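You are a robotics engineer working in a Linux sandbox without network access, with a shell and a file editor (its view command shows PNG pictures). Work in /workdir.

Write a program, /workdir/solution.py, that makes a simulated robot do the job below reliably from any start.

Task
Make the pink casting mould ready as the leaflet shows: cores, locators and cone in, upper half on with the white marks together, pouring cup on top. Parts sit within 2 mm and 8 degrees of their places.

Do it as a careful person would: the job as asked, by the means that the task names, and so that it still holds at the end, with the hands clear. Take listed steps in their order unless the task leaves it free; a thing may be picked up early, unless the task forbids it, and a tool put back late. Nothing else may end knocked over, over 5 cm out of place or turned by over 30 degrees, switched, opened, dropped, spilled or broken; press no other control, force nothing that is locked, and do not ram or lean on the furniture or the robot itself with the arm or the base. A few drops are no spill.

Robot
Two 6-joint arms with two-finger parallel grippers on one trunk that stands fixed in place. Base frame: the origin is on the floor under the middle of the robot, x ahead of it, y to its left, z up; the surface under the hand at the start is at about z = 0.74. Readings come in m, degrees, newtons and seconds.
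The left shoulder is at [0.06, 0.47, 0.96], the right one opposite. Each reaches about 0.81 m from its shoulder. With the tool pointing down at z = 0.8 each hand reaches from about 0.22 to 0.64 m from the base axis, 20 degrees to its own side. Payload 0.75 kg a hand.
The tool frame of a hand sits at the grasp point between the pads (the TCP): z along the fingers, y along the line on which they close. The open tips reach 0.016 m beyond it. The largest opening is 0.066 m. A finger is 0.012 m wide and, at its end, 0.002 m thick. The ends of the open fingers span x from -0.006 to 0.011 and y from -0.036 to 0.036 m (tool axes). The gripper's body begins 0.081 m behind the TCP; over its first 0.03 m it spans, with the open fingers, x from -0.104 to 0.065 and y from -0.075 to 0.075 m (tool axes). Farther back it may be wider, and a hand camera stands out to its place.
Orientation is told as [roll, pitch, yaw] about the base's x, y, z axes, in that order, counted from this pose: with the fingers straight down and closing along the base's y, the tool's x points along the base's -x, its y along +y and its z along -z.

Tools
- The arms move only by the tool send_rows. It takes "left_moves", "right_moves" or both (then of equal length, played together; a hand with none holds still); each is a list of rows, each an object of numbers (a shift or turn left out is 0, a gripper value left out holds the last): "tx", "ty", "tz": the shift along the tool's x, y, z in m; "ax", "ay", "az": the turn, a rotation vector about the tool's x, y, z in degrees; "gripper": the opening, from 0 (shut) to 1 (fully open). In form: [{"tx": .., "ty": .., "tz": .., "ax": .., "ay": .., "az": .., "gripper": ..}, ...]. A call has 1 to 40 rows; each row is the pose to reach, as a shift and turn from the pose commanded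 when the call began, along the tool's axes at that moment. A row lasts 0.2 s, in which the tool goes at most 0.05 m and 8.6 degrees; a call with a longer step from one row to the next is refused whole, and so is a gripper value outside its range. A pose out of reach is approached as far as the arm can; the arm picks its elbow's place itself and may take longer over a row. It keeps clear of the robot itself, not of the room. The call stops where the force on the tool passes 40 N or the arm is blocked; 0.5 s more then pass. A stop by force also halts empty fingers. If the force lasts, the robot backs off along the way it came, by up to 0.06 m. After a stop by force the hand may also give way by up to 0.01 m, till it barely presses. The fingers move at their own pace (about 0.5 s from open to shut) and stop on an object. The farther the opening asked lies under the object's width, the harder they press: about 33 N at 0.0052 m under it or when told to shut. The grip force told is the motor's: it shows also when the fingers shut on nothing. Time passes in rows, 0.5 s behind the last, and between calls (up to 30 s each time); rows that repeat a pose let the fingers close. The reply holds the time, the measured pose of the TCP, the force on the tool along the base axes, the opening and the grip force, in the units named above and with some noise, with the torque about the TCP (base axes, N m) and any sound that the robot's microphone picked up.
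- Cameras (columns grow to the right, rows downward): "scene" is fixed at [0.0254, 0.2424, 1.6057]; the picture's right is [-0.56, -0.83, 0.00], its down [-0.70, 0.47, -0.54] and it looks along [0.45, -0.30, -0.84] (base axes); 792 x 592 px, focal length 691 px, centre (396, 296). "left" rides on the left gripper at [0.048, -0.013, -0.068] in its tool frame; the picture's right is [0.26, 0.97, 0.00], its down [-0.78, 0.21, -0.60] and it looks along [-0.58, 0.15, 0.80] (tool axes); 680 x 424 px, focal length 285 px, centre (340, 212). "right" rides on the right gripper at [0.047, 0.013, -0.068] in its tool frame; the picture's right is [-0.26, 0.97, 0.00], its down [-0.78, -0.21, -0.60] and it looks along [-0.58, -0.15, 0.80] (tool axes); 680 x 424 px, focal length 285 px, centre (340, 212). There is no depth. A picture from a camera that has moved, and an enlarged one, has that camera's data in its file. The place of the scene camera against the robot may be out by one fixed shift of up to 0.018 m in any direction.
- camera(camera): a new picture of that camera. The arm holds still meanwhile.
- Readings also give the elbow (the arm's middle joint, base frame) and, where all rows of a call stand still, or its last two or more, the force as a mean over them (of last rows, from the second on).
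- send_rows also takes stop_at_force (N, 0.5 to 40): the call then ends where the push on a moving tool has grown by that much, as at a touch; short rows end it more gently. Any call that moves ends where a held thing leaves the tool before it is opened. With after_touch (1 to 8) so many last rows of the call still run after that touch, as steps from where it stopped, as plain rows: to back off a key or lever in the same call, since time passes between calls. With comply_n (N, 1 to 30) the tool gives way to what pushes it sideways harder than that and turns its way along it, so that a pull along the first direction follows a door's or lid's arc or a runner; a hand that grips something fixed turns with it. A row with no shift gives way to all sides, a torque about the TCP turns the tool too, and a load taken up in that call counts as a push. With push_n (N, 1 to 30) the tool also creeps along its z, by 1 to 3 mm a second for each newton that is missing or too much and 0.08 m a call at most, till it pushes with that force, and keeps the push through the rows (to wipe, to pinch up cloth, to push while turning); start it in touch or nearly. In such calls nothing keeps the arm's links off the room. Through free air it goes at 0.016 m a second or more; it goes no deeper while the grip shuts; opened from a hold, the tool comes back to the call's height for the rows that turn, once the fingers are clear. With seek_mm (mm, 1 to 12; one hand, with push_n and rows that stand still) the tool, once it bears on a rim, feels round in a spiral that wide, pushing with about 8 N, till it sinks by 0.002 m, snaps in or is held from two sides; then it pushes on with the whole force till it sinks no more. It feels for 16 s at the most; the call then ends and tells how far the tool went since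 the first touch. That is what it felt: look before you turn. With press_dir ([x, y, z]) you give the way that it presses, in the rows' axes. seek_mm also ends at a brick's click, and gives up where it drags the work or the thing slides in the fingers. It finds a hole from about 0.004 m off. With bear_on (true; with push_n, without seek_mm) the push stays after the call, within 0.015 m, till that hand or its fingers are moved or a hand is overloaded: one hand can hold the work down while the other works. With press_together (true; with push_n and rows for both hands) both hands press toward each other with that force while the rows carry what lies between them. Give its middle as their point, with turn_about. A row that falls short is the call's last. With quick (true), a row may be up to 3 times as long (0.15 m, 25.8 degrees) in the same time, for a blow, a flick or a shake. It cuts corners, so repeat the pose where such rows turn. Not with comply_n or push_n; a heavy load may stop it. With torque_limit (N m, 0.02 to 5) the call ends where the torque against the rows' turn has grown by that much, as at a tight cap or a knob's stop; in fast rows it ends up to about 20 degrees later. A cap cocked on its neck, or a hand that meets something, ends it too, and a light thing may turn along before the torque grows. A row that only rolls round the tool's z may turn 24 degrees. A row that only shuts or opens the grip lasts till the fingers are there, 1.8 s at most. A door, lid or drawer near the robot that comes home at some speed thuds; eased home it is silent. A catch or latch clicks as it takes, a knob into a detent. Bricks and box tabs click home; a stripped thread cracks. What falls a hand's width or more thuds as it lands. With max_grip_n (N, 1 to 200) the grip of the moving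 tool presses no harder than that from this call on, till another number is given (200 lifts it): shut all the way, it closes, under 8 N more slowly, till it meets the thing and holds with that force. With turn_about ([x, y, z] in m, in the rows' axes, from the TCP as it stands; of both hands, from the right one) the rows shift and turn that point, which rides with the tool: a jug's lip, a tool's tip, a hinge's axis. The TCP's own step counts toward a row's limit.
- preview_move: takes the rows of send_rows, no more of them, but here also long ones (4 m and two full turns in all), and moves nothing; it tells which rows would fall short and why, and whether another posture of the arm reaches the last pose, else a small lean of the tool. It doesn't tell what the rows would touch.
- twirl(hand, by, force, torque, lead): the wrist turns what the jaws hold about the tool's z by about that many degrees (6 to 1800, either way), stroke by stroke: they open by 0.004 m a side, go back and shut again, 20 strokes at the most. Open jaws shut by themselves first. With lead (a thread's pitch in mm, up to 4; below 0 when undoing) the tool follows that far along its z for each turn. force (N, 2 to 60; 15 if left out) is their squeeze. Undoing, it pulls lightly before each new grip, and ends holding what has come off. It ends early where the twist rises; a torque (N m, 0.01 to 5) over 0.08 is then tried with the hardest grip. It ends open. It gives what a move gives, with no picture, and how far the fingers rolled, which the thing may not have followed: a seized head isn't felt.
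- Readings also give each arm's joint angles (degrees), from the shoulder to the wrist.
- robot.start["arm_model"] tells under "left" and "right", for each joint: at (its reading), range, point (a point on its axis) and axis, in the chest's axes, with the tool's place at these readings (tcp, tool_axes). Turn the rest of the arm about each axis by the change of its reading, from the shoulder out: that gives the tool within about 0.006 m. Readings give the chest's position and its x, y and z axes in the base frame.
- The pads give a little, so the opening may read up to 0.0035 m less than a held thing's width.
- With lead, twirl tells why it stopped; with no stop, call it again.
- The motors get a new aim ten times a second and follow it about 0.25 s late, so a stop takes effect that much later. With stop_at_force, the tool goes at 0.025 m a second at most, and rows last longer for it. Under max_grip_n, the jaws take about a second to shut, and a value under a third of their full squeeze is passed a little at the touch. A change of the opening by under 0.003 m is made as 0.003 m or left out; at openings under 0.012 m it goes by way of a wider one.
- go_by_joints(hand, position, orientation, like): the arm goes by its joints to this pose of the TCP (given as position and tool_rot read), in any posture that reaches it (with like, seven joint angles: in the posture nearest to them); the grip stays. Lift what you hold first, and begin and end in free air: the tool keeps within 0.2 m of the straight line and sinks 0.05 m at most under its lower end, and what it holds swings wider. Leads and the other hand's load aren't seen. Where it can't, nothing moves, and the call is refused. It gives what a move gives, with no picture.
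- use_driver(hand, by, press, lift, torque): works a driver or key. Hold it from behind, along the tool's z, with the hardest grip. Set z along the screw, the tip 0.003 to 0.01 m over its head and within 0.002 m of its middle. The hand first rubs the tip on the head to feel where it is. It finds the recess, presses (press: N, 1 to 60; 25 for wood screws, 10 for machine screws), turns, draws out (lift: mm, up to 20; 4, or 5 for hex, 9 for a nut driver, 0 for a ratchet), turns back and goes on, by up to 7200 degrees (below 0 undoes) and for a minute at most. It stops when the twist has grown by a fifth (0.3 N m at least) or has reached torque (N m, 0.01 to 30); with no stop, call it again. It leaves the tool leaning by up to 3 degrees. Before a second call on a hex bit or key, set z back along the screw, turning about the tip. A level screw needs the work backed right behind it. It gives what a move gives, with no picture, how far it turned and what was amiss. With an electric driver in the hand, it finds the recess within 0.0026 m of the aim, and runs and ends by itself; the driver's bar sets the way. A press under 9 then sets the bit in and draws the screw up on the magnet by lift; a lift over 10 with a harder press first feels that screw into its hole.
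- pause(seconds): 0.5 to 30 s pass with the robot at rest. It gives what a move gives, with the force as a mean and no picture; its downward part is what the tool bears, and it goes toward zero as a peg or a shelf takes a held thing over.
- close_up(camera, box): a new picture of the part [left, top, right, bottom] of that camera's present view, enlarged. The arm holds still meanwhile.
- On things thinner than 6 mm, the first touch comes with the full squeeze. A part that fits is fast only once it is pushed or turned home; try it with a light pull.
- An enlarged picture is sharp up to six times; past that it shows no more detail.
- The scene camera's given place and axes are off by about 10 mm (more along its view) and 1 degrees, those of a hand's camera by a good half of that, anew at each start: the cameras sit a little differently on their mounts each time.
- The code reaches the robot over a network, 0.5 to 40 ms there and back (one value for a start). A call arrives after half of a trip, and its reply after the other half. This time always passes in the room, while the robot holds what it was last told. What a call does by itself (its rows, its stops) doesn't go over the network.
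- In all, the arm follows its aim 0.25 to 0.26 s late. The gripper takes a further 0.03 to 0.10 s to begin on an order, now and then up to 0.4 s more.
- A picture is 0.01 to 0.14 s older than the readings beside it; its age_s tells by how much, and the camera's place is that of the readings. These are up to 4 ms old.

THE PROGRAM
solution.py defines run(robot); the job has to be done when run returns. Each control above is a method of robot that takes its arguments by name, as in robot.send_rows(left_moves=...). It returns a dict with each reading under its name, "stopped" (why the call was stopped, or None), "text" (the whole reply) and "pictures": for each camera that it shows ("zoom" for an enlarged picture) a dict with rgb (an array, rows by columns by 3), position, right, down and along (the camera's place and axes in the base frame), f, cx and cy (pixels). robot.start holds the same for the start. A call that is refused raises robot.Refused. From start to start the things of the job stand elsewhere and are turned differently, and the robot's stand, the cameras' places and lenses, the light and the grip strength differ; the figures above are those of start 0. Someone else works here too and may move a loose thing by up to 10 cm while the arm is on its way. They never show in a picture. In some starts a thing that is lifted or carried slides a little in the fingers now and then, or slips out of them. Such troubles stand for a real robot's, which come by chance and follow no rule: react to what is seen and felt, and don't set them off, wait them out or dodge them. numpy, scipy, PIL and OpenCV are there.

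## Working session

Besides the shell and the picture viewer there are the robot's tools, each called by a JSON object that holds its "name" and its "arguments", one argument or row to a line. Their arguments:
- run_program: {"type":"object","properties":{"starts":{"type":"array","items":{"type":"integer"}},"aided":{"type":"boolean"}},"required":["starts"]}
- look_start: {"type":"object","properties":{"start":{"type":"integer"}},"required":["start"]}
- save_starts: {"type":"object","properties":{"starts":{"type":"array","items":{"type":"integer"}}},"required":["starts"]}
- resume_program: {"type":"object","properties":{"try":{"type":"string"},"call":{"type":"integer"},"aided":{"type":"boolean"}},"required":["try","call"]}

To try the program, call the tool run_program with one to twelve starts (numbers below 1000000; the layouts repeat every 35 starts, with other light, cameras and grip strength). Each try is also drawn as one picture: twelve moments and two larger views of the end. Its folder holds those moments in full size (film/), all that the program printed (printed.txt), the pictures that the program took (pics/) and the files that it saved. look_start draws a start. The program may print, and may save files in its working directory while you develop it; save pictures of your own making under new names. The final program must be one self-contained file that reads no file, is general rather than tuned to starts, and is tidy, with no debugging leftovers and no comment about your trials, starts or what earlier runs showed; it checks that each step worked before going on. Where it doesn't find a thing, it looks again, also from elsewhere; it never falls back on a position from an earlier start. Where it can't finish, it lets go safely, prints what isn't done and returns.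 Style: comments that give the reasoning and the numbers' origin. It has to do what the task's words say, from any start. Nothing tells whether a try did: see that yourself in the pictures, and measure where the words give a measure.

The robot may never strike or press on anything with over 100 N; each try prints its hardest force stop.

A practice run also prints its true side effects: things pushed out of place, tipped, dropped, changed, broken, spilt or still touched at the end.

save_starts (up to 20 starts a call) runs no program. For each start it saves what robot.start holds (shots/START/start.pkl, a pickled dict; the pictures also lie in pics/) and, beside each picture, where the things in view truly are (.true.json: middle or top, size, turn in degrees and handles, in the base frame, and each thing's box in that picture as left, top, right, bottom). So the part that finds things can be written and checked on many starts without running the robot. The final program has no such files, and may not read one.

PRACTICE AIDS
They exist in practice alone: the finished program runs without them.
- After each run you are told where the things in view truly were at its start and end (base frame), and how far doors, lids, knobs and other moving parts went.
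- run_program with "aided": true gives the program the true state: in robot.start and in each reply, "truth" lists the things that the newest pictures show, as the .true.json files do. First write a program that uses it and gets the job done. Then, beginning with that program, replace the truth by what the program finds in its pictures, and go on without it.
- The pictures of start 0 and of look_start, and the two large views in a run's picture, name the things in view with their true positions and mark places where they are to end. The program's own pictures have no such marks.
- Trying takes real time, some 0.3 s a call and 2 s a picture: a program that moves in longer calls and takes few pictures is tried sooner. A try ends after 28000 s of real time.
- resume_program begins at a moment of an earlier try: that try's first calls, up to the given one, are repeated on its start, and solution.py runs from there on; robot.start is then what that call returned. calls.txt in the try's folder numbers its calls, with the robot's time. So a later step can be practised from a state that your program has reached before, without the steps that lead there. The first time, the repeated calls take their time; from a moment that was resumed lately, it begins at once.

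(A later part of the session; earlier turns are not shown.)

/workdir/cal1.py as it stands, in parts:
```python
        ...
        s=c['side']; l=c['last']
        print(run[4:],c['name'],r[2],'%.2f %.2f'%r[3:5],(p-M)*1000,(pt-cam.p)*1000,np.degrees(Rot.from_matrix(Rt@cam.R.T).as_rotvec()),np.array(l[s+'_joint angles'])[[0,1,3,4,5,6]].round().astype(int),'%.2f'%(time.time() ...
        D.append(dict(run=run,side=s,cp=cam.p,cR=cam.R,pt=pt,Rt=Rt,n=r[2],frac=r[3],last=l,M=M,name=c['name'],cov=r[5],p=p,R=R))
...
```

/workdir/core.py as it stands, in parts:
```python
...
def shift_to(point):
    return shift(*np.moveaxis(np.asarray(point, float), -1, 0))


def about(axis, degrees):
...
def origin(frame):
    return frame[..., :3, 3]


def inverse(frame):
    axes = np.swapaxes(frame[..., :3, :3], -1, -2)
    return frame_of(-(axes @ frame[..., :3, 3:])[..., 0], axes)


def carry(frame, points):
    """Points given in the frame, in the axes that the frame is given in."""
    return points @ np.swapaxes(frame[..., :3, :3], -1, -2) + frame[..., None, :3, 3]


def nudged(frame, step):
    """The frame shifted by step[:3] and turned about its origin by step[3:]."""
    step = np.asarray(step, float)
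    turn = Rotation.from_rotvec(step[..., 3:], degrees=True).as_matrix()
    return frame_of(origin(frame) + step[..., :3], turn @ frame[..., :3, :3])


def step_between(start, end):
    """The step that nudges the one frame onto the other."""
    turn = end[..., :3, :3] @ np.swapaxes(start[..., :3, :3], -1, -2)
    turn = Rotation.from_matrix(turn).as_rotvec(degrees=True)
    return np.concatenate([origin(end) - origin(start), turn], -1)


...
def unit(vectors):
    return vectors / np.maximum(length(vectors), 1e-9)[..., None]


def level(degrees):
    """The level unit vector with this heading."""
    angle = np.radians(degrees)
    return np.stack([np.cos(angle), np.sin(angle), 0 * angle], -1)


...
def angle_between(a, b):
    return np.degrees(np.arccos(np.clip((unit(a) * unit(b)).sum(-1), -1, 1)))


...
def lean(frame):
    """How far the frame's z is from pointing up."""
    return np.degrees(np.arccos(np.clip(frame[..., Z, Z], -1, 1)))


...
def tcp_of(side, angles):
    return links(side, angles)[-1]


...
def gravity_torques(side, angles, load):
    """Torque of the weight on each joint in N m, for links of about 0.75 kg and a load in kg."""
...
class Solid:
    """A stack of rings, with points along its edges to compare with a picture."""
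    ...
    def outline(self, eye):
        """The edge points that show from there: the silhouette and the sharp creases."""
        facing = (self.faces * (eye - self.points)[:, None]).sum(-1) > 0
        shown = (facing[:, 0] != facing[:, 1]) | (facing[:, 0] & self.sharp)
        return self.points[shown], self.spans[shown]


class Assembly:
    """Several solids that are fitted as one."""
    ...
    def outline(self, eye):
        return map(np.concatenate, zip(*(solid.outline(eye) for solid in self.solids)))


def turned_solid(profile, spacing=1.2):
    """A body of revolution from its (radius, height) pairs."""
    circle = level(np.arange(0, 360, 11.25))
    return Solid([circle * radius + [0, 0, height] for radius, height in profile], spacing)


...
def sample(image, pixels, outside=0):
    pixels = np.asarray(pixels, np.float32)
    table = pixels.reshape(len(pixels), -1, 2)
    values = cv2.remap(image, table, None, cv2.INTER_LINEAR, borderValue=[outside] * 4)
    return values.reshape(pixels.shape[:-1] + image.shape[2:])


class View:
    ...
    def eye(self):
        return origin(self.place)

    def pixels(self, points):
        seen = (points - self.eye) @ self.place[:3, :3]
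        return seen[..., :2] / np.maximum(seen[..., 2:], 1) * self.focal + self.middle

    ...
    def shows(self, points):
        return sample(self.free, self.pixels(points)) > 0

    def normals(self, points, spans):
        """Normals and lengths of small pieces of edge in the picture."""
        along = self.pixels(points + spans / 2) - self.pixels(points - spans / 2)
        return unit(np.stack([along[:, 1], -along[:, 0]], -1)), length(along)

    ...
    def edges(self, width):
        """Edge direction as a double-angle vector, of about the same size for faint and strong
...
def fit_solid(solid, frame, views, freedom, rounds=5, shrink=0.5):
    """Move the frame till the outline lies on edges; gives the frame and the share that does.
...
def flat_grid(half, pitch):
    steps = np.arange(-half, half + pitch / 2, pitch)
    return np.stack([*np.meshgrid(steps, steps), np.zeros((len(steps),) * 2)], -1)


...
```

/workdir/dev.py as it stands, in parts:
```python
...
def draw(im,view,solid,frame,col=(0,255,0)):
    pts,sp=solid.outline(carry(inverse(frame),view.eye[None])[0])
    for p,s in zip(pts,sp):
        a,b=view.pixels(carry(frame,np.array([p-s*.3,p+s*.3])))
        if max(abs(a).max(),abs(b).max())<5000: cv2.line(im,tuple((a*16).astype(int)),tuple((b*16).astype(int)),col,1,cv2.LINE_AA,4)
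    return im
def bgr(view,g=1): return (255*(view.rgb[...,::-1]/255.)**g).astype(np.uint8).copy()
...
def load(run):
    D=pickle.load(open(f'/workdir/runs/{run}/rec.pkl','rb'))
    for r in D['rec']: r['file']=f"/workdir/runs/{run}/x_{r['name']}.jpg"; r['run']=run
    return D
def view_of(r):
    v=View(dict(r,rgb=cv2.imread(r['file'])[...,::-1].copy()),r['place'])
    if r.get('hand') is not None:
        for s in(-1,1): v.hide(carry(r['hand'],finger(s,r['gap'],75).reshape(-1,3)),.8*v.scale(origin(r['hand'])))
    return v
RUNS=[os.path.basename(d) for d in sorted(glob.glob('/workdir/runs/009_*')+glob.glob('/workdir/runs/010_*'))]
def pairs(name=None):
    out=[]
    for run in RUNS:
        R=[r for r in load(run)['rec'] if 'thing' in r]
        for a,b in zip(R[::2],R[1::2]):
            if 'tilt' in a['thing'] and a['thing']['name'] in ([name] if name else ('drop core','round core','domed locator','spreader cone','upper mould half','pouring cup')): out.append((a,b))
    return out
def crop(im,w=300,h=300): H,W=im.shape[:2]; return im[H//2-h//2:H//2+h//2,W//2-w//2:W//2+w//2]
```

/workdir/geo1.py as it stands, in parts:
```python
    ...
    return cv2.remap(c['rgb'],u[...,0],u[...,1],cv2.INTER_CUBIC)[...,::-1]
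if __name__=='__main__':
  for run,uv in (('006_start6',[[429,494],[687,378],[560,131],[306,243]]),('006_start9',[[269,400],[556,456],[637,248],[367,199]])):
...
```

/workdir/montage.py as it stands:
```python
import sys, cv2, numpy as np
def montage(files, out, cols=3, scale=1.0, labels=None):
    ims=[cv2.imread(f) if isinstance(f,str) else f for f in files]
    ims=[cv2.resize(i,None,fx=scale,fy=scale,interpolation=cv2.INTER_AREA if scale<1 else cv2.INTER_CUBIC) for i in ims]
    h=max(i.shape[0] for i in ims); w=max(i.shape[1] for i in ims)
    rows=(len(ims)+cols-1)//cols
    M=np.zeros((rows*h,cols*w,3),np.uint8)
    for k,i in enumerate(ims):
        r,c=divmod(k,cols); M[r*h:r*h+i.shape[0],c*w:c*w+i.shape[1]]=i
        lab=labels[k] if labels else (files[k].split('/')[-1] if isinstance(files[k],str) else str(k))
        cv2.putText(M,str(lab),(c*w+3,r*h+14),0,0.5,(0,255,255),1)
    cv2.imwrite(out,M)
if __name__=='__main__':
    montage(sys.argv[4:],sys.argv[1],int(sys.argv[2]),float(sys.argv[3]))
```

View /workdir/v/m.png

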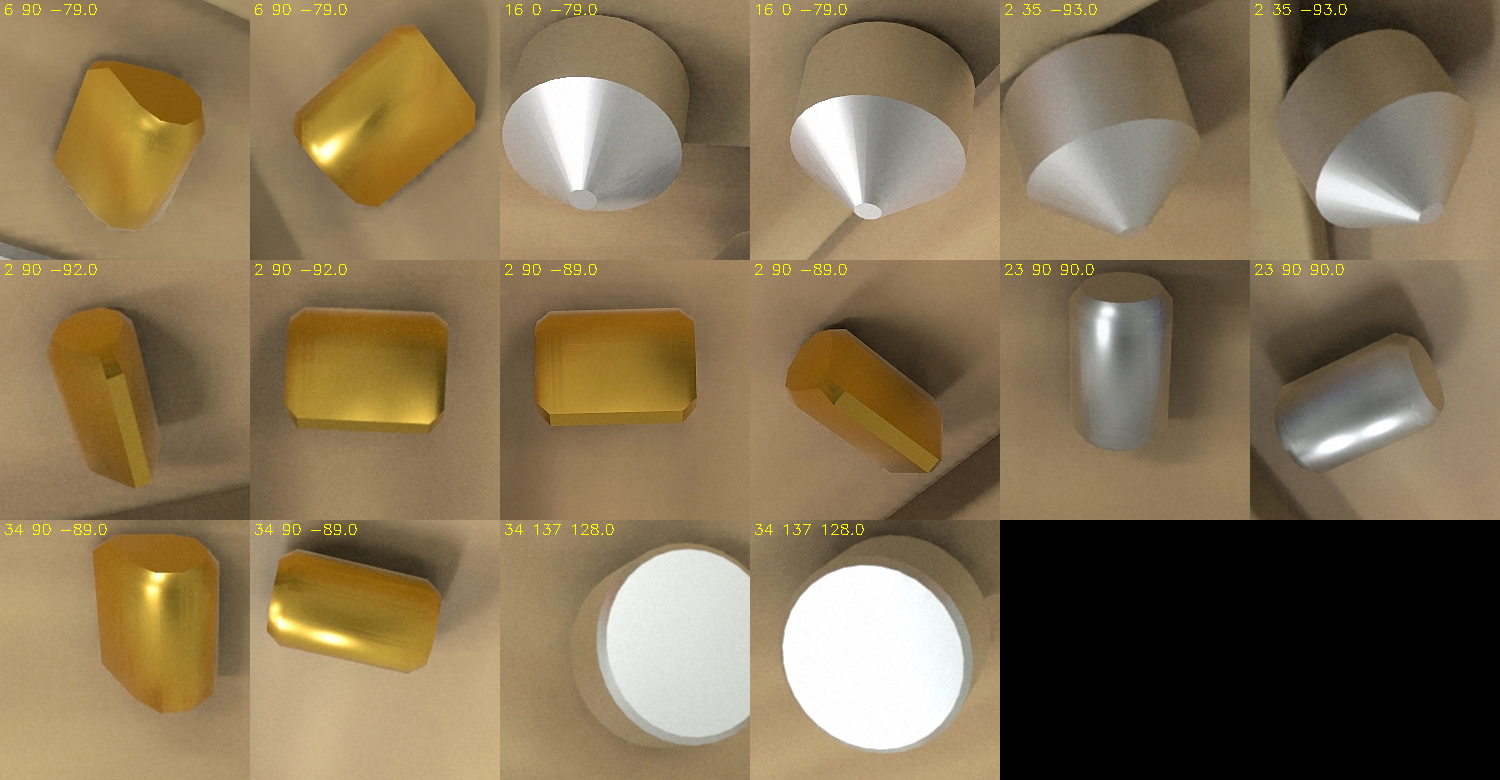

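View /workdir/v/m1.png

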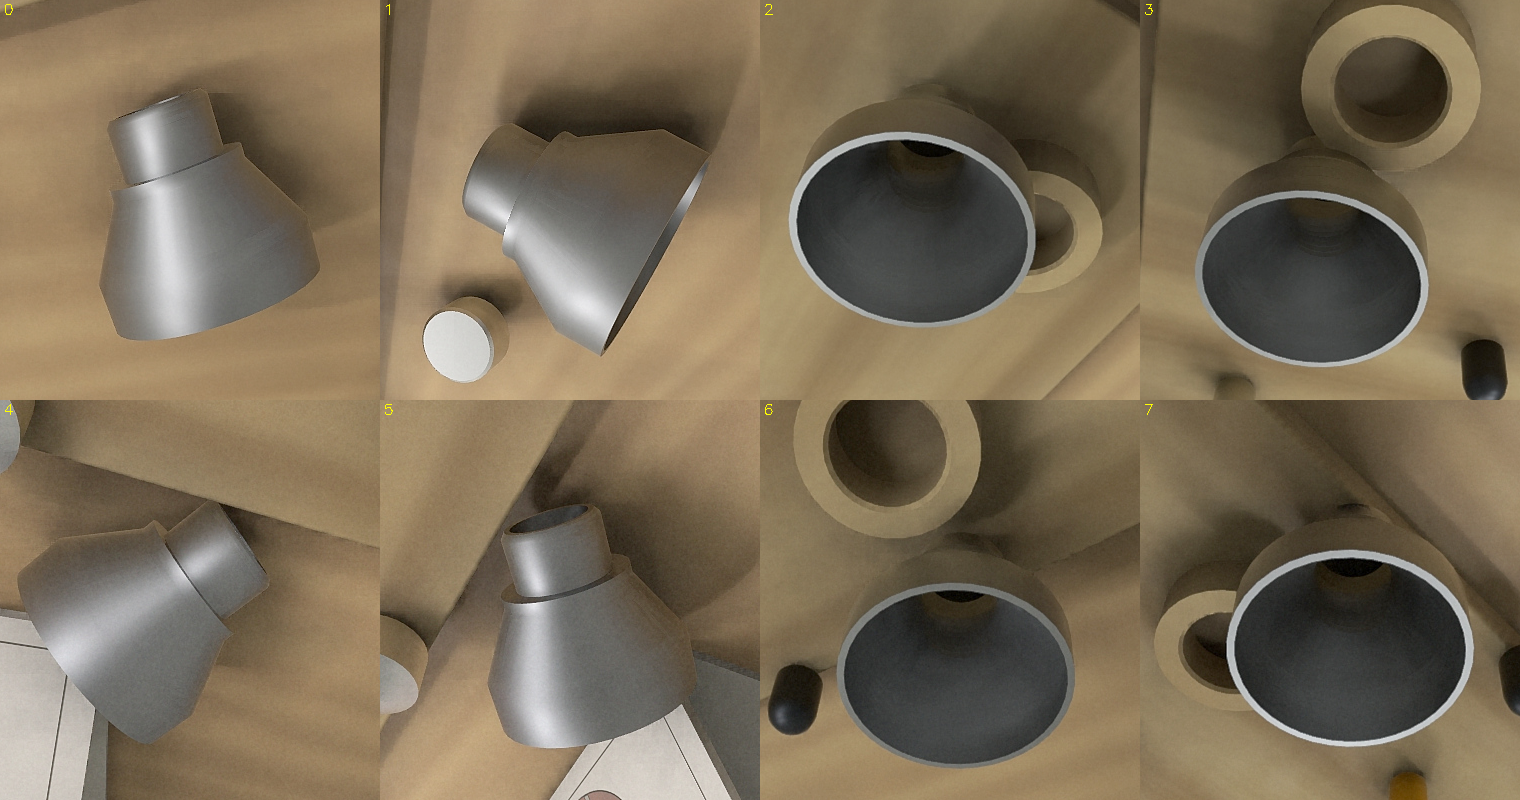

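```bash
cd /workdir && cat > shp.py <<'EOF'
from dev import *
from scipy.optimize import minimize
def drop(g,sp=1.2):
    i0,h0,i1,h1,tw,tl,r=g
    def ring(i,z):
        a=np.arange(-120,121,40.); P=level(a)*(r-i)
        return np.vstack([P,[[-tl+i*1.0,tw*(1-i/6.5),0],[-tl+i*1.0,-tw*(1-i/6.5),0]]])+[0,0,z]
    return Solid([ring(i0,0),ring(0,h0),ring(0,22-h1),ring(i1,22)],sp)
def rnd(g): i0,h0,i1,h1,r=g; return turned_solid([(r-i0,0),(r,h0),(r,22-h1),(r-i1,22)])
def loc(g): i0,h0,r,h,H=g; return turned_solid([(r-i0,0),(r,h0)]+[(r*np.cos(a),h+(H-h)*np.sin(a)) for a in np.radians([0,18,36,54,72,86])])
def cone(g): i0,h0,r,h,rt=g; return turned_solid([(r-i0,0),(r,h0),(r,h),(rt,24)])
def cup(g):
    r0,hs,rs,h1,h2,R,ri=g
    return Assembly([turned_solid([(r0-1,0),(r0,1),(r0,hs-3)]),turned_solid([(rs,hs),(rs,h1),(R,h2),(R,46),(ri,46.01),(ri-.01,45)])])
def upper(g):
    R,rc,ri,ch=g
    return Assembly([turned_solid([(R,0),(R,20)],3),turned_solid([(rc,20),(rc,42-ch),(rc-ch,42),(ri,42.01),(ri-.01,41)])])
S={'drop core':(drop,[1.3,1.8,1.3,1.8,.75,11.5,6.5]),'round core':(rnd,[1.3,1.8,1.3,1.8,7]),'domed locator':(loc,[1,1,7,13,20]),'spreader cone':(cone,[1,1,13,12,2]),'pouring cup':(cup,[10.5,14,14,16,38,26,24.3]),'upper mould half':(upper,[89.8,18,11,1])}
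def score(solid,frame,views):
    s=w=0
    for v in views:
        p,sp=solid.outline(carry(inverse(frame),v.eye[None])[0]); p=carry(frame,p); n,z=v.normals(p,sp@frame[:3,:3].T); z=z*v.shows(p)
        d=np.c_[n[:,0]**2-n[:,1]**2,2*n[:,0]*n[:,1]]; s+=((sample(v.edges(0),v.pixels(p))*d).sum(1)*z).sum(); w+=z.sum()
    return s/w
def locate(solid,t,views):
    c=np.array(t['centre'])*1000; mid=shift_to(-solid.corners.mean(0)); H=[]
    isd=t['name']=='drop core'
    for yaw in (np.arange(0,360,20.) if t['tilt']>5 or isd else [0.]):
        for roll in (np.arange(0,360,45.) if isd and t['tilt']>5 else [0.]):
            H.append(shift_to(c)@about(Z,yaw)@about(Y,float(t['tilt']))@about(Z,roll)@mid)
    F=sorted([fit_solid(solid,h,views,np.diag([3,3,2,5,5,6.]),2) for h in H],key=lambda f:-f[1])[:5]
    F=[fit_solid(solid,f,views,np.diag([1,1,1,4,4,4.]),5,.6) for f,_ in F]
    return max(F,key=lambda f:f[1])
if __name__=='__main__':
  import sys
  ims=[]
  for name in sys.argv[1:]:
    mk,g0=S[name]; P=pairs(name); P=[p for p in P if p[0]['thing']['tilt']>5][:5]+[p for p in P if p[0]['thing']['tilt']<5][:4]
    for a,b in P:
        t=a['thing']; V=[view_of(a),view_of(b)]; f,sc=locate(mk(g0),t,V)
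        def cost(x):
            V2=V[1]; keep=V2.place; V2.place=nudged(keep,np.r_[x[6:9],0,0,0]); 
            try: return -score(mk(x[9:]),nudged(f,x[:6]*[1,1,1,3,3,3]),V)+.002*((x[9:]-g0)**2).sum()+.01*(x[6:9]**2).sum()
            finally: V2.place=keep
        x=np.r_[np.zeros(9),g0]; rng=np.random.default_rng(0); best=cost(x)
        for it in range(1500):
            d=rng.normal(size=len(x))*(rng.random(len(x))<.25)*rng.choice([.04,.1,.3,.6]); c=cost(x+d)
            if c<best: best=c;x=x+d
        print(name,a['run'],t['tilt'],'%.0f'%lean(f),'%.2f %.2f'%(sc,-best),x[9:],x[6:9])
        V[1].place=nudged(V[1].place,np.r_[x[6:9],0,0,0])
        if len(ims)<12 and t['tilt']>5: ims+=[crop(draw(bgr(v,.8),v,mk(x[9:]),nudged(f,x[:6]*[1,1,1,3,3,3])),250,280) for v in V]
  if ims: montage(ims,'v/m.png',6,1)
EOF
(python3 shp.py 'domed locator' 'spreader cone' 'pouring cup' 'upper mould half' > /tmp/o1 &  python3 shp.py 'drop core' 'round core' > /tmp/o2; wait); cat /tmp/o2 /tmp/o1
```

```text
drop core 009_start6 90 90 0.45 0.64 [ 1.48  2.46  1.63  2.66  0.52 11.76  6.48] [-0.21  0.29  0.11]
drop core 010_start2 90 89 0.48 0.61 [ 2.44  1.98  1.25  1.74  0.94 11.44  6.33] [-0.15  0.1  -0.06]
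drop core 010_start2 90 90 0.59 0.81 [ 1.24  2.2   1.52  2.09 -0.52 11.55  6.5 ] [-0.18  0.02 -0.07]
drop core 010_start34 90 90 0.44 0.55 [ 1.41  2.34  1.48  1.51  0.26 11.56  6.54] [ 0.1   0.02 -0.13]
drop core 009_start20 0 0 0.43 0.71 [ 1.37  2.46  1.2   2.02  0.85 11.58  6.47] [-0.11 -0.45  0.32]
drop core 009_start20 0 0 0.44 0.54 [ 1.25  1.77  1.28  2.08  0.81 11.46  6.54] [-0.04 -0.04 -0.01]
drop core 009_start20 0 1 0.41 0.61 [ 1.47  1.72  1.41  2.64  0.83 11.64  6.61] [ 0.03  0.35 -1.25]
drop core 009_start20 0 1 0.48 0.66 [ 1.91  1.8   1.24  2.03  0.87 11.3   6.4 ] [ 0.11 -0.44 -0.04]
round core 010_start23 90 92 0.46 0.83 [1.18 2.06 1.48 2.55 7.06] [-0.3   0.05 -0.18]
round core 009_start20 0 4 0.48 0.72 [1.02 1.53 1.37 2.36 7.02] [-0.12 -0.05 -0.36]
round core 009_start20 0 0 0.64 1.15 [1.37 1.85 1.38 2.39 6.94] [ 0.13  0.14 -0.08]
round core 009_start20 0 1 0.51 1.11 [1.34 1.88 1.34 2.34 6.91] [-0.23  0.57  0.11]
round core 009_start20 0 0 0.51 0.70 [1.3  1.96 1.34 2.31 7.  ] [ 0.   -0.02 -0.05]
domed locator 009_start20 90 89 0.54 0.66 [ 1.06  0.44  7.05 13.09 20.13] [-0.07 -0.06 -0.02]
domed locator 009_start6 90 57 0.37 0.40 [ 0.79  0.92  7.   13.09 20.06] [-0.04  0.01  0.05]
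domed locator 010_start16 90 90 0.62 1.04 [ 1.07  0.94  6.83 13.27 20.16] [-0.02 -0.65 -0.52]
domed locator 009_start20 0 0 0.65 0.83 [ 0.72  1.06  6.88 13.4  20.25] [-0.   -0.09  0.11]
domed locator 009_start20 0 3 0.69 0.94 [ 1.08  0.9   6.9  12.77 19.87] [ 0.24  0.3  -0.11]
domed locator 009_start6 0 1 0.67 0.83 [ 1.01  0.86  6.87 12.86 20.05] [-0.04  0.   -0.09]
domed locator 009_start6 0 0 0.81 1.11 [ 0.98  0.8   6.88 13.08 20.1 ] [0.28 0.2  0.11]
spreader cone 009_start20 137 137 0.49 0.66 [ 1.02  1.02 13.04 13.69  2.06] [ 0.01  0.03 -0.  ]
spreader cone 009_start6 33 34 0.47 1.00 [ 1.33  0.76 13.03 13.72  1.8 ] [ 0.07 -0.01 -0.33]
spreader cone 010_start0 137 137 0.55 0.93 [ 1.05  1.07 12.99 14.1   2.09] [ 0.2  -0.22  0.01]
spreader cone 010_start13 36 37 0.45 0.93 [ 0.89  0.88 13.02 13.83  1.9 ] [-0.25 -0.09 -0.16]
spreader cone 010_start2 35 35 0.49 0.56 [ 0.94  0.98 12.97 12.32  1.9 ] [ 0.02 -0.11  0.07]
spreader cone 010_start16 0 9 0.32 0.42 [ 1.01  1.87 12.92 12.09  1.26] [-0.1  -0.2   0.14]
spreader cone 010_start18 0 0 0.47 0.91 [-0.37  2.01 13.   12.11  0.4 ] [ 0.28 -0.1   0.31]
spreader cone 010_start23 0 2 0.49 1.06 [ 0.79 -0.94 13.08 11.95 -0.02] [-0.06  0.25 -0.56]
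spreader cone 010_start31 0 0 0.55 1.00 [-0.34  2.2  13.01 12.29  0.15] [ 0.04  0.12 -0.01]
pouring cup 009_start20 68 68 0.35 0.47 [10.23 13.77 14.32 16.72 37.53 26.16 24.51] [-0.13 -0.27 -0.28]
pouring cup 010_start16 67 68 0.23 0.24 [10.46 14.24 13.62 16.13 38.2  26.05 24.49] [0.15 0.03 0.16]
pouring cup 010_start31 67 67 0.38 0.57 [12.   13.98 15.97 16.34 36.1  25.94 23.95] [0.1  0.1  0.04]
pouring cup 009_start6 0 1 0.48 0.68 [10.24 14.21 13.76 14.79 37.41 26.08 24.33] [-0.48  0.2  -0.09]
pouring cup 010_start0 0 1 0.43 0.59 [ 9.73 13.72 14.19 15.83 38.14 26.27 24.42] [ 0.2   0.16 -0.28]
pouring cup 010_start13 0 1 0.47 0.58 [ 9.65 12.92 15.88 15.44 38.22 26.13 24.38] [-0.21 -0.04 -0.24]
pouring cup 010_start18 0 1 0.47 0.59 [ 9.4  14.07 15.48 16.04 37.85 26.06 24.25] [-0.11  0.21 -0.23]
upper mould half 009_start20 0 1 0.53 0.79 [89.55 18.06 11.96 -0.03] [-0.3   0.94  0.34]
upper mould half 009_start6 0 1 0.57 0.87 [90.08 19.66 12.06 -2.39] [-0.24 -0.51 -0.54]
upper mould half 010_start0 0 1 0.60 0.78 [90.1  19.36 11.84 -2.78] [-0.04 -0.19 -0.03]
upper mould half 010_start13 0 0 0.63 0.77 [90.01 17.95 12.11 -0.01] [ 0.29 -0.17 -0.08]
```

```bash
cd /workdir && cat > /tmp/t.py <<'EOF'
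import sys; sys.path.insert(0,'/workdir')
from shp import *
S['drop core']=(drop,[1.4,2.4,1.4,2.4,.8,11.5,6.5]); S['round core']=(rnd,[1.4,2.4,1.4,2.4,7]); S['pouring cup']=(cup,[11.8,14,16,16,36,26,24])
ims=[]
for name in('drop core','round core'):
  for a,b in pairs(name):
    t=a['thing']
    if t['tilt']<5: continue
    V=[view_of(a),view_of(b)]; s=S[name][0](S[name][1]); f,sc=locate(s,t,V)
    # side-on view, rectified into the plane through the axis
    v=max(V,key=lambda v:angle_between(v.eye-origin(f),f[:3,2]*np.sign((v.eye-origin(f))@f[:3,2])))
    f,sc=fit_solid(s,f,[v],np.diag([.3,.3,.3,1,1,1.]),4,.6)
    m=carry(f,np.array([[0,0,11.]]))[0]; w=unit(np.cross(v.eye-m,f[:3,2]))
    P=flat_grid(14,.06); W=m+P[...,:1]*f[:3,2]+P[...,1:2]*w
    im=sample(v.rgb,v.pixels(W))[...,::-1].astype(np.float32); im=((im-im.mean((0,1)))*1.8+128).clip(0,255).astype(np.uint8).copy()
    pts,sp=s.outline(carry(inverse(f),v.eye[None])[0]); pts=carry(f,pts); n=np.cross(f[:3,2],w); d=pts-v.eye; Q=v.eye+d*(((m-v.eye)@n)/(d@n))[:,None]-m
    for x,y in zip(Q@f[:3,2],Q@w): cv2.circle(im,(int((x+14)/.06+.5),int((y+14)/.06+.5)),1,(0,255,0),-1)
    ims.append(im); print(name,a['run'],sc)
montage(ims,'v/m.png',3,1)
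EOF
python3 /tmp/t.py
```

```text
drop core 009_start6 0.6128458725307746
drop core 010_start2 0.5742103820773672
drop core 010_start2 0.6783978395082193
drop core 010_start34 0.5101613020253718
round core 010_start23 0.6013003661967258
```

View /workdir/v/m.png

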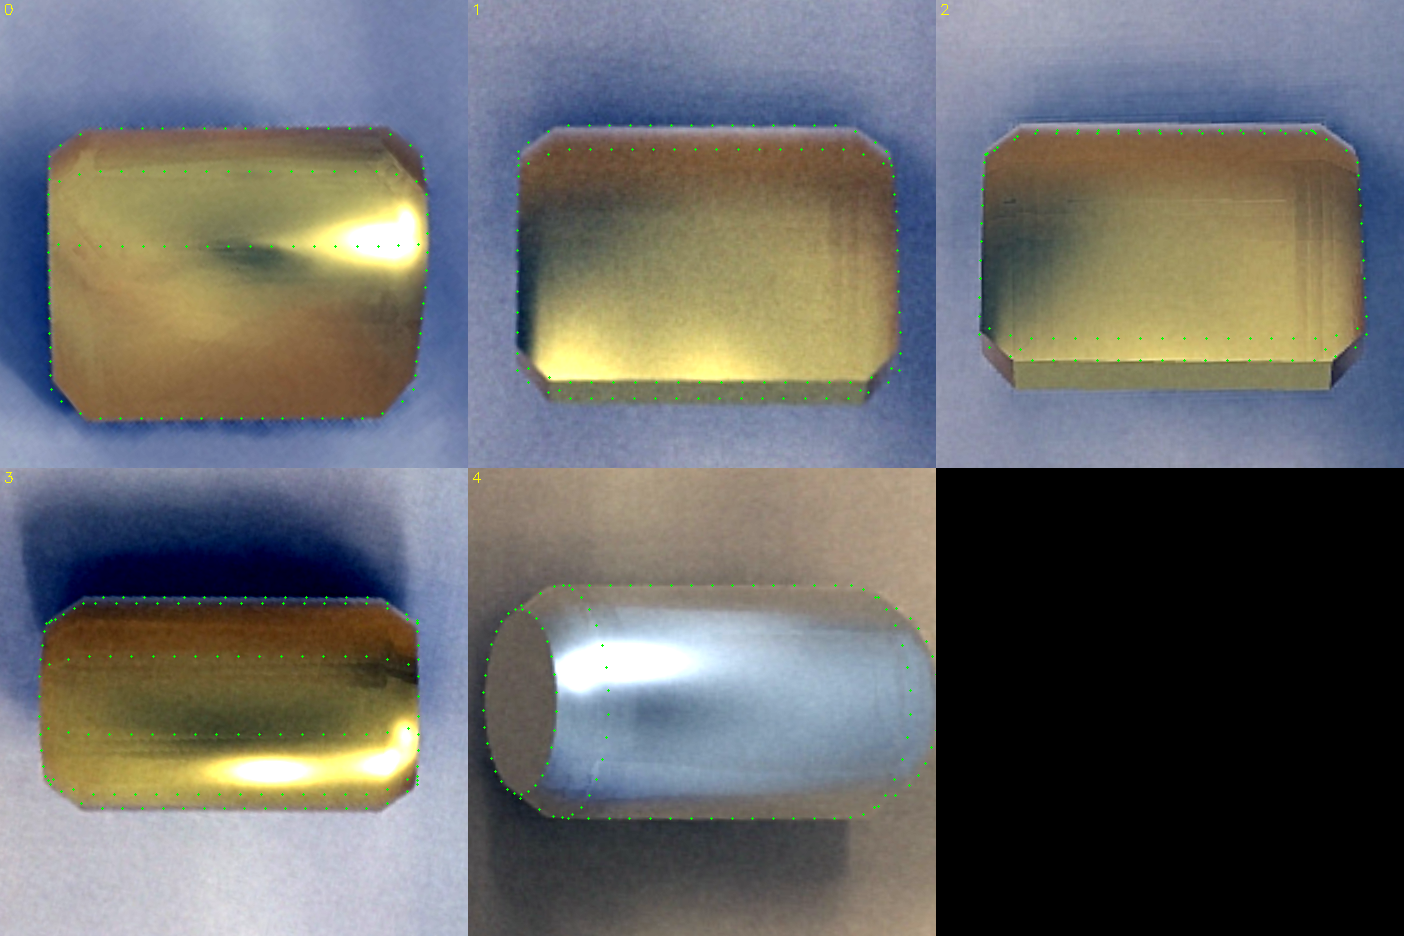

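```bash
cd /workdir && cat > /tmp/t.py <<'EOF'
import sys; sys.path.insert(0,'/workdir')
from dev import *
E=[];C=[];A=[]
for run in RUNS:
    for side in('left','right'):
        M=[m for m in load(run)['moves'] if m['side']==side]
        for m in M[3:]: E.append(m['got']-m['goal']); C.append(step_between(tcp_of(side,m['goal']),tcp_of(side,m['got'])))
        t=np.array([gravity_torques(side,m['got'],0) for m in M]); w=np.array([m['way'] for m in M]); l=np.array([m['aim']-m['got'] for m in M]); big=np.array([abs(m['got']-m['before'])>3 for m in M]); q=np.array([m['got'] for m in M])
        A.append((t,w,l,big,q))
print('joint err sd',np.std(E,0),'cart',np.std(C,0),np.mean(C,0))
t,w,l,big,q=[np.concatenate(x) for x in zip(*A)]
for j in range(6):
    m=big[:,j]; F=np.c_[1+0*t[m,j],t[m,j],w[m,j],w[m,j]*abs(t[m,j])]; x=np.linalg.solve(F.T@F+1e-3*np.eye(4),F.T@l[m,j]); r=l[m,j]-F@x
    per=[]
    for tt,ww,ll,bb,qq in A:
        k=bb[:,j]; rr=ll[k,j]-np.c_[1+0*tt[k,j],tt[k,j],ww[k,j],ww[k,j]*abs(tt[k,j])]@x; G=np.c_[1+0*rr,ww[k,j]]; y=np.linalg.lstsq(G,rr,rcond=None)[0]; per.append(np.r_[y,(rr-G@y).std()])
    print(j,x,'sd %.2f'%r.std(),'between runs',np.std(per,0)[:2],'within',np.mean(per,0)[2], 'tq',t[:,j].min(),t[:,j].max())
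    if j==2: R2=(q[m,j],r,w[m,j])
o=np.argsort(R2[0]); 
for s in(-1,1): 
    k=o[R2[2][o]==s]; print([(int(R2[0][c].mean()),round(R2[1][c].mean(),2),round(R2[1][c].std(),2)) for c in np.array_split(k,8)])
EOF
python3 /tmp/t.py | sed 's/np.float64//g'
```

```text
joint err sd [0.21 0.47 0.99 0.25 0.46 0.55] cart [2.57 2.57 1.82 0.21 0.24 0.62] [-0.15 -0.29 -0.29 -0.01  0.02 -0.09]
0 [0.04 0.   0.12 0.  ] sd 0.29 between runs [0.15 0.07] within 0.133263684397354 tq 0.0 0.0
1 [-0.13 -0.18  0.67  0.07] sd 0.42 between runs [0.21 0.07] within 0.23556750885237604 tq 2.565608129410779 9.051842251773213
2 [-0.59  0.04  0.75 -0.1 ] sd 0.87 between runs [0.43 0.12] within 0.45210401685762164 tq 2.0394321770780683 3.5786770749190935
3 [-0.02 -0.65  0.13 -0.1 ] sd 0.24 between runs [0.06 0.08] within 0.17026975573983685 tq -0.30127392424060756 0.34213231106506864
4 [ 0.08 -0.72  0.23 -0.02] sd 0.42 between runs [0.16 0.07] within 0.30460893710330805 tq -0.2909817737031671 0.3149920457167341
5 [-0.06  0.    0.2   0.  ] sd 0.57 between runs [0.31 0.06] within 0.2844094661677903 tq 0.0 0.0
[(-51, (-0.07), (0.69)), (-44, (0.15), (0.44)), (-39, (0.09), (0.35)), (-33, (-0.2), (1.49)), (-23, (-0.05), (0.24)), (-13, (0.08), (0.22)), (-2, (-0.2), (1.81)), (13, (0.19), (0.22))]
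[(-36, (-0.22), (1.18)), (-24, (0.04), (0.26)), (-11, (0.14), (0.19)), (-2, (-0.18), (1.42)), (7, (-0.03), (0.61)), (15, (0.29), (0.39)), (17, (0.09), (0.19)), (33, (-0.11), (1.21))]
```

```bash
cd /workdir && cat > /tmp/t.py <<'EOF'
import sys; sys.path.insert(0,'/workdir')
from dev import *
for run in RUNS:
    for side in('left','right'):
        M=[m for m in load(run)['moves'] if m['side']==side]
        for i,m in enumerate(M):
            if abs(m['aim']-m['got'])[2]>1.6 or (run==RUNS[3] and side=='left'): print(run[9:],side,i,m['got'].round(),m['way'].astype(int),m['aim']-m['got'],step_between(tcp_of(side,m['goal']),tcp_of(side,m['got']))[:3].round(1))
EOF
python3 /tmp/t.py
```

```text
6 right 14 [ 78.  26.  14. -26.  41.  71.] [ 1 -1  1 -1 -1 -1] [ 1.14 -2.89  2.3  -0.79 -1.87 -4.9 ] [10.5  5.6  5.7]
6 right 17 [ 39.  46. -36. -25.  48.  39.] [-1  1 -1 -1 -1 -1] [ 1.92  3.38 -8.68  1.61  1.7  -5.42] [ -0.2 -30.2  -6.9]
6 right 18 [ 46.  51. -39. -48.  53.  70.] [ 1  1 -1 -1  1  1] [ 1.84  2.89 -7.74  1.3   0.45 -5.3 ] [ -0.5 -27.   -7.1]
6 right 19 [ 44.  46. -29.  -7.  66.  33.] [-1 -1  1  1  1 -1] [ 1.47  0.1  -6.43 -0.16  3.11 -3.87] [ -3.8 -16.5  -2.8]
6 right 20 [ 29.  47. -27.  22.  66. -83.] [-1  1 -1  1  1 -1] [  2.01   4.02 -10.41  -1.36   5.43  -0.55] [ -8.7 -17.8  -7.8]
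6 right 21 [  13.   21.   -4.   10.   77. -108.] [-1 -1  1 -1  1 -1] [ 2.3   1.87 -8.04 -1.03  3.69 -1.71] [-20.4 -14.5  -6.1]
6 right 22 [42.  9. 13. -9. 63. 48.] [ 1 -1  1 -1 -1  1] [ 0.94 -0.13 -3.32 -0.91  0.22 -3.72] [-11.9  -7.8  -4. ]
6 right 23 [  5.  15.  29. -14.  46.  75.] [-1  1  1 -1 -1  1] [ 2.21  3.04 -6.76 -0.63  2.14 -2.15] [-29.8 -10.2  -7.5]
6 right 24 [  1.  36.  -4.  -9.  79. 155.] [-1  1 -1  1  1  1] [  2.96   3.96 -10.66  -0.95   4.79  -1.79] [-33.4 -12.9 -11.2]
0 right 9 [  42.   55.  -56.    1.   91. -155.] [-1  1 -1  1  1 -1] [-0.16  0.58 -2.47 -0.03  1.06 -0.17] [-1.4 -0.6 -0.7]
13 left 0 [-4. -6. 15.  0. 81. -4.] [ 1 -1  1  0 -1  1] [ 0.04 -1.91  0.16 -0.08 -0.47  0.08] [ 0.1  1.  -0.8]
13 left 1 [-30.  14.   8. -15.  95. -28.] [-1  1 -1 -1  1 -1] [-0.05 -0.14 -0.82 -0.35  0.3  -0.08] [-2.  -0.5  0.8]
13 left 2 [-20.  26. -14. -15.  91. -49.] [ 1  1 -1 -1 -1 -1] [ 0.08 -0.29 -0.77 -0.23 -0.04 -0.18] [ 1.2 -0.7 -1.7]
13 left 3 [ -3.  46. -45. -30.  88. -93.] [ 1  1 -1 -1 -1 -1] [ 0.2  -0.43 -0.53 -0.64 -0.39  0.17] [ 0.3 -0.4 -1.7]
13 left 4 [ -23.   48.  -50.  -24.   74. -124.] [-1  1 -1  1 -1 -1] [-0.04 -0.72 -0.08 -0.   -0.79 -0.14] [ 0.1 -0.6 -1.1]
13 left 5 [ -36.   33.  -27.  -17.   76. -109.] [-1 -1  1  1  1  1] [-0.29 -2.41 -0.77  0.32  0.39 -0.16] [-1.4  2.8  2.9]
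13 left 6 [-50.  18.  -3. -19.  72. -91.] [-1 -1  1 -1 -1  1] [ 0.   -2.29 -0.27 -0.29 -0.01  0.56] [-0.8 -1.2 -0. ]
13 left 7 [ -49.   47.  -33.  -26.   60. -116.] [ 1  1 -1 -1 -1 -1] [ 0.18 -0.1  -1.19 -0.4   0.02 -0.01] [-0.8  0.5  0.2]
13 left 8 [-71.  48. -35.  33.  69.  98.] [-1  1 -1  1  1  1] [-0.16 -0.5  -0.44  0.43  0.1   0.4 ] [1.5 0.3 0.3]
13 left 9 [-62.  51. -56.   1.  94.  -4.] [ 1  1 -1 -1  1 -1] [ 0.11 -0.53 -0.48 -0.15 -0.04 -0.43] [-0.4  0.5 -0.6]
13 left 10 [-62.  35. -12.  16.  38. 152.] [ 1 -1  1  1 -1  1] [ 0.08 -2.83  0.12 -0.09 -0.54  0.41] [ 1.8 -0.1  1.3]
13 left 11 [-4. -6. 15.  1. 79. -5.] [ 1 -1  1 -1  1 -1] [ 0.11 -1.92  0.22 -0.1   0.11 -0.48] [ 1.2 -0.7  0.1]
13 left 12 [-34.  27.   9.   1.  53.  25.] [-1  1 -1 -1 -1  1] [-0.34 -0.33 -0.7   0.1   0.05 -0.04] [0.6 0.4 0.2]
13 left 13 [-30.  37.  -8.  -3.  70. 151.] [ 1  1 -1 -1  1  1] [ 0.03 -0.17 -0.77 -0.07  0.19  0.06] [-0.7  0.4  1.2]
13 left 14 [-35.  36.  -7.  -4.  69. 146.] [-1 -1  1 -1 -1 -1] [-0.18 -2.65 -0.06 -0.19 -0.13 -0.33] [ 0.1 -0.1 -0.1]
13 left 15 [-35.  22.  18.  -9.  41.  45.] [-1 -1  1 -1 -1 -1] [-0.12 -2.5   0.28 -0.19 -0.26  0.11] [ 1.  -1.4 -0.1]
13 left 16 [-30.  29.  -4.  -5.  55.  32.] [ 1  1 -1  1  1 -1] [ 0.09 -0.02 -0.82 -0.05  0.07 -0.35] [-0.6  1.   2. ]
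13 left 17 [-41.  45. -31.  12.  74. -91.] [-1  1 -1  1  1 -1] [-0.15 -0.31 -0.87  0.23  0.36 -0.13] [-0.3  0.  -1.3]
13 left 18 [ -42.   37.  -10.    2.   61. -104.] [-1 -1  1 -1 -1 -1] [-0.1  -2.82  0.13  0.01  0.01 -0.14] [ 0.3 -1.8 -0.1]
13 left 19 [-45.  23.  20.  11.  26. -24.] [-1 -1  1  1 -1  1] [-0.11 -2.33  0.06  0.19 -0.27 -0.29] [-0.1 -0.3  0.2]
13 left 20 [-49.  28.   8.   5.  43. -23.] [-1  1 -1 -1  1  1] [-0.27 -0.21 -0.68  0.12  0.26 -0.2 ] [0.4 0.3 0.6]
13 left 21 [ -50.   45.  -25.    9.   76. -144.] [-1  1 -1  1  1 -1] [-0.06 -0.34 -0.66  0.24  0.3  -0.36] [-0.6 -0.6 -0.5]
13 left 22 [ -55.   44.  -23.    9.   75. -149.] [-1 -1  1 -1 -1 -1] [-0.27 -2.91  0.27 -0.22 -0.29 -0.39] [2.  0.5 1.1]
13 left 23 [-63.  29.  10.  28.  43. -83.] [-1 -1  1  1 -1  1] [-0.06 -2.4  -0.17 -0.12 -0.    0.46] [-0.5  0.2 -0. ]
13 left 24 [-47.  45. -24.  10.  60. -52.] [ 1  1 -1 -1  1  1] [ 0.25 -0.14 -1.23 -0.23  0.46  0.33] [-2.1  0.4 -1.5]
13 left 25 [-37.  47. -27.  -9.  66.  70.] [ 1  1 -1 -1  1  1] [ 0.14 -0.41 -0.61 -0.29  0.24  0.3 ] [ 0.4 -0.3 -0.5]
13 left 26 [-58.  30.   2.   1.  57.  90.] [-1 -1  1  1 -1  1] [-0.13 -2.64  0.08  0.25 -0.31  0.41] [-0.5 -0.1 -0.3]
13 left 27 [-65.  27.  10.  12.  45. -59.] [-1 -1  1  1 -1 -1] [-0.18 -2.59  0.24  0.12 -0.28 -0.01] [ 0.9 -0.7  0.1]
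13 left 28 [-55.  36.  -6.   9.  51. -46.] [ 1  1 -1 -1  1  1] [ 0.11 -0.51 -0.41  0.06 -0.08  0.25] [-0.1 -0.2 -0.5]
13 left 29 [ -54.   54.  -42.    8.   84. -146.] [ 1  1 -1 -1  1 -1] [ 0.18 -0.27 -0.96  0.02  0.43 -0.17] [-0.9 -0.1 -0.7]
13 left 30 [ -60.   46.  -26.    8.   77. -153.] [-1 -1  1 -1 -1 -1] [-0.19 -2.68 -0.34 -0.1   0.02 -0.17] [0.3 0.8 1.1]
13 left 31 [-68.  31.   5.  27.  47. -86.] [-1 -1  1  1 -1  1] [-0.25 -2.67  0.19  0.31 -0.2   0.24] [ 1.1 -0.6  0. ]
13 left 32 [-53.  42. -19.  11.  59. -59.] [ 1  1 -1 -1  1  1] [ 0.29 -0.38 -0.53 -0.25 -0.15  0.32] [-0.9 -0.4  0.4]
13 left 33 [-43.  42. -17.  -9.  61.  65.] [ 1 -1  1 -1  1  1] [ 0.2  -2.7  -0.29 -0.33  0.22  0.34] [-1.   0.7 -0. ]
13 left 34 [-40.  59. -48.  -3.  69.  20.] [ 1  1 -1  1  1 -1] [ 0.11 -0.53 -0.49  0.09 -0.13 -0.11] [ 0.2  0.5 -1. ]
13 left 35 [ -36.   58.  -46.  -12.   61. -138.] [ 1  1  1 -1 -1  1] [ 0.16 -0.92  0.86 -0.19 -0.79  0.25] [ 0.4 -0.9 -1.5]
13 left 36 [-4. -6. 16.  1. 79. -6.] [ 1 -1  1  1  1  1] [ 0.39 -2.07  0.14  0.15  0.52  0.38] [ 1.8 -1.6 -1.8]
16 right 9 [  41.   52.  -50.   -1.   78. -153.] [-1  1 -1  1  1 -1] [-0.02  0.07 -1.92 -0.06  0.93 -0.16] [-0.6 -1.6 -1.6]
34 left 4 [ -24.   41.  -39.  -24.   69. -124.] [-1  1 -1  1 -1 -1] [-0.09  0.14 -1.89  0.02  0.44 -0.57] [ 0.4  2.6 -2.4]
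34 right 9 [  48.   53.  -54.   -1.   92. -132.] [-1  1 -1  1  1 -1] [-0.15  0.56 -2.79  0.32  1.55 -0.14] [ 0.  -1.8 -1.8]
34 right 11 [ 37.  51. -37.  -0.  65.  -9.] [ 1  1 -1  1 -1 -1] [ 0.03  0.26 -1.89  0.22  0.3  -0.3 ] [-2.4  0.3 -1. ]
```

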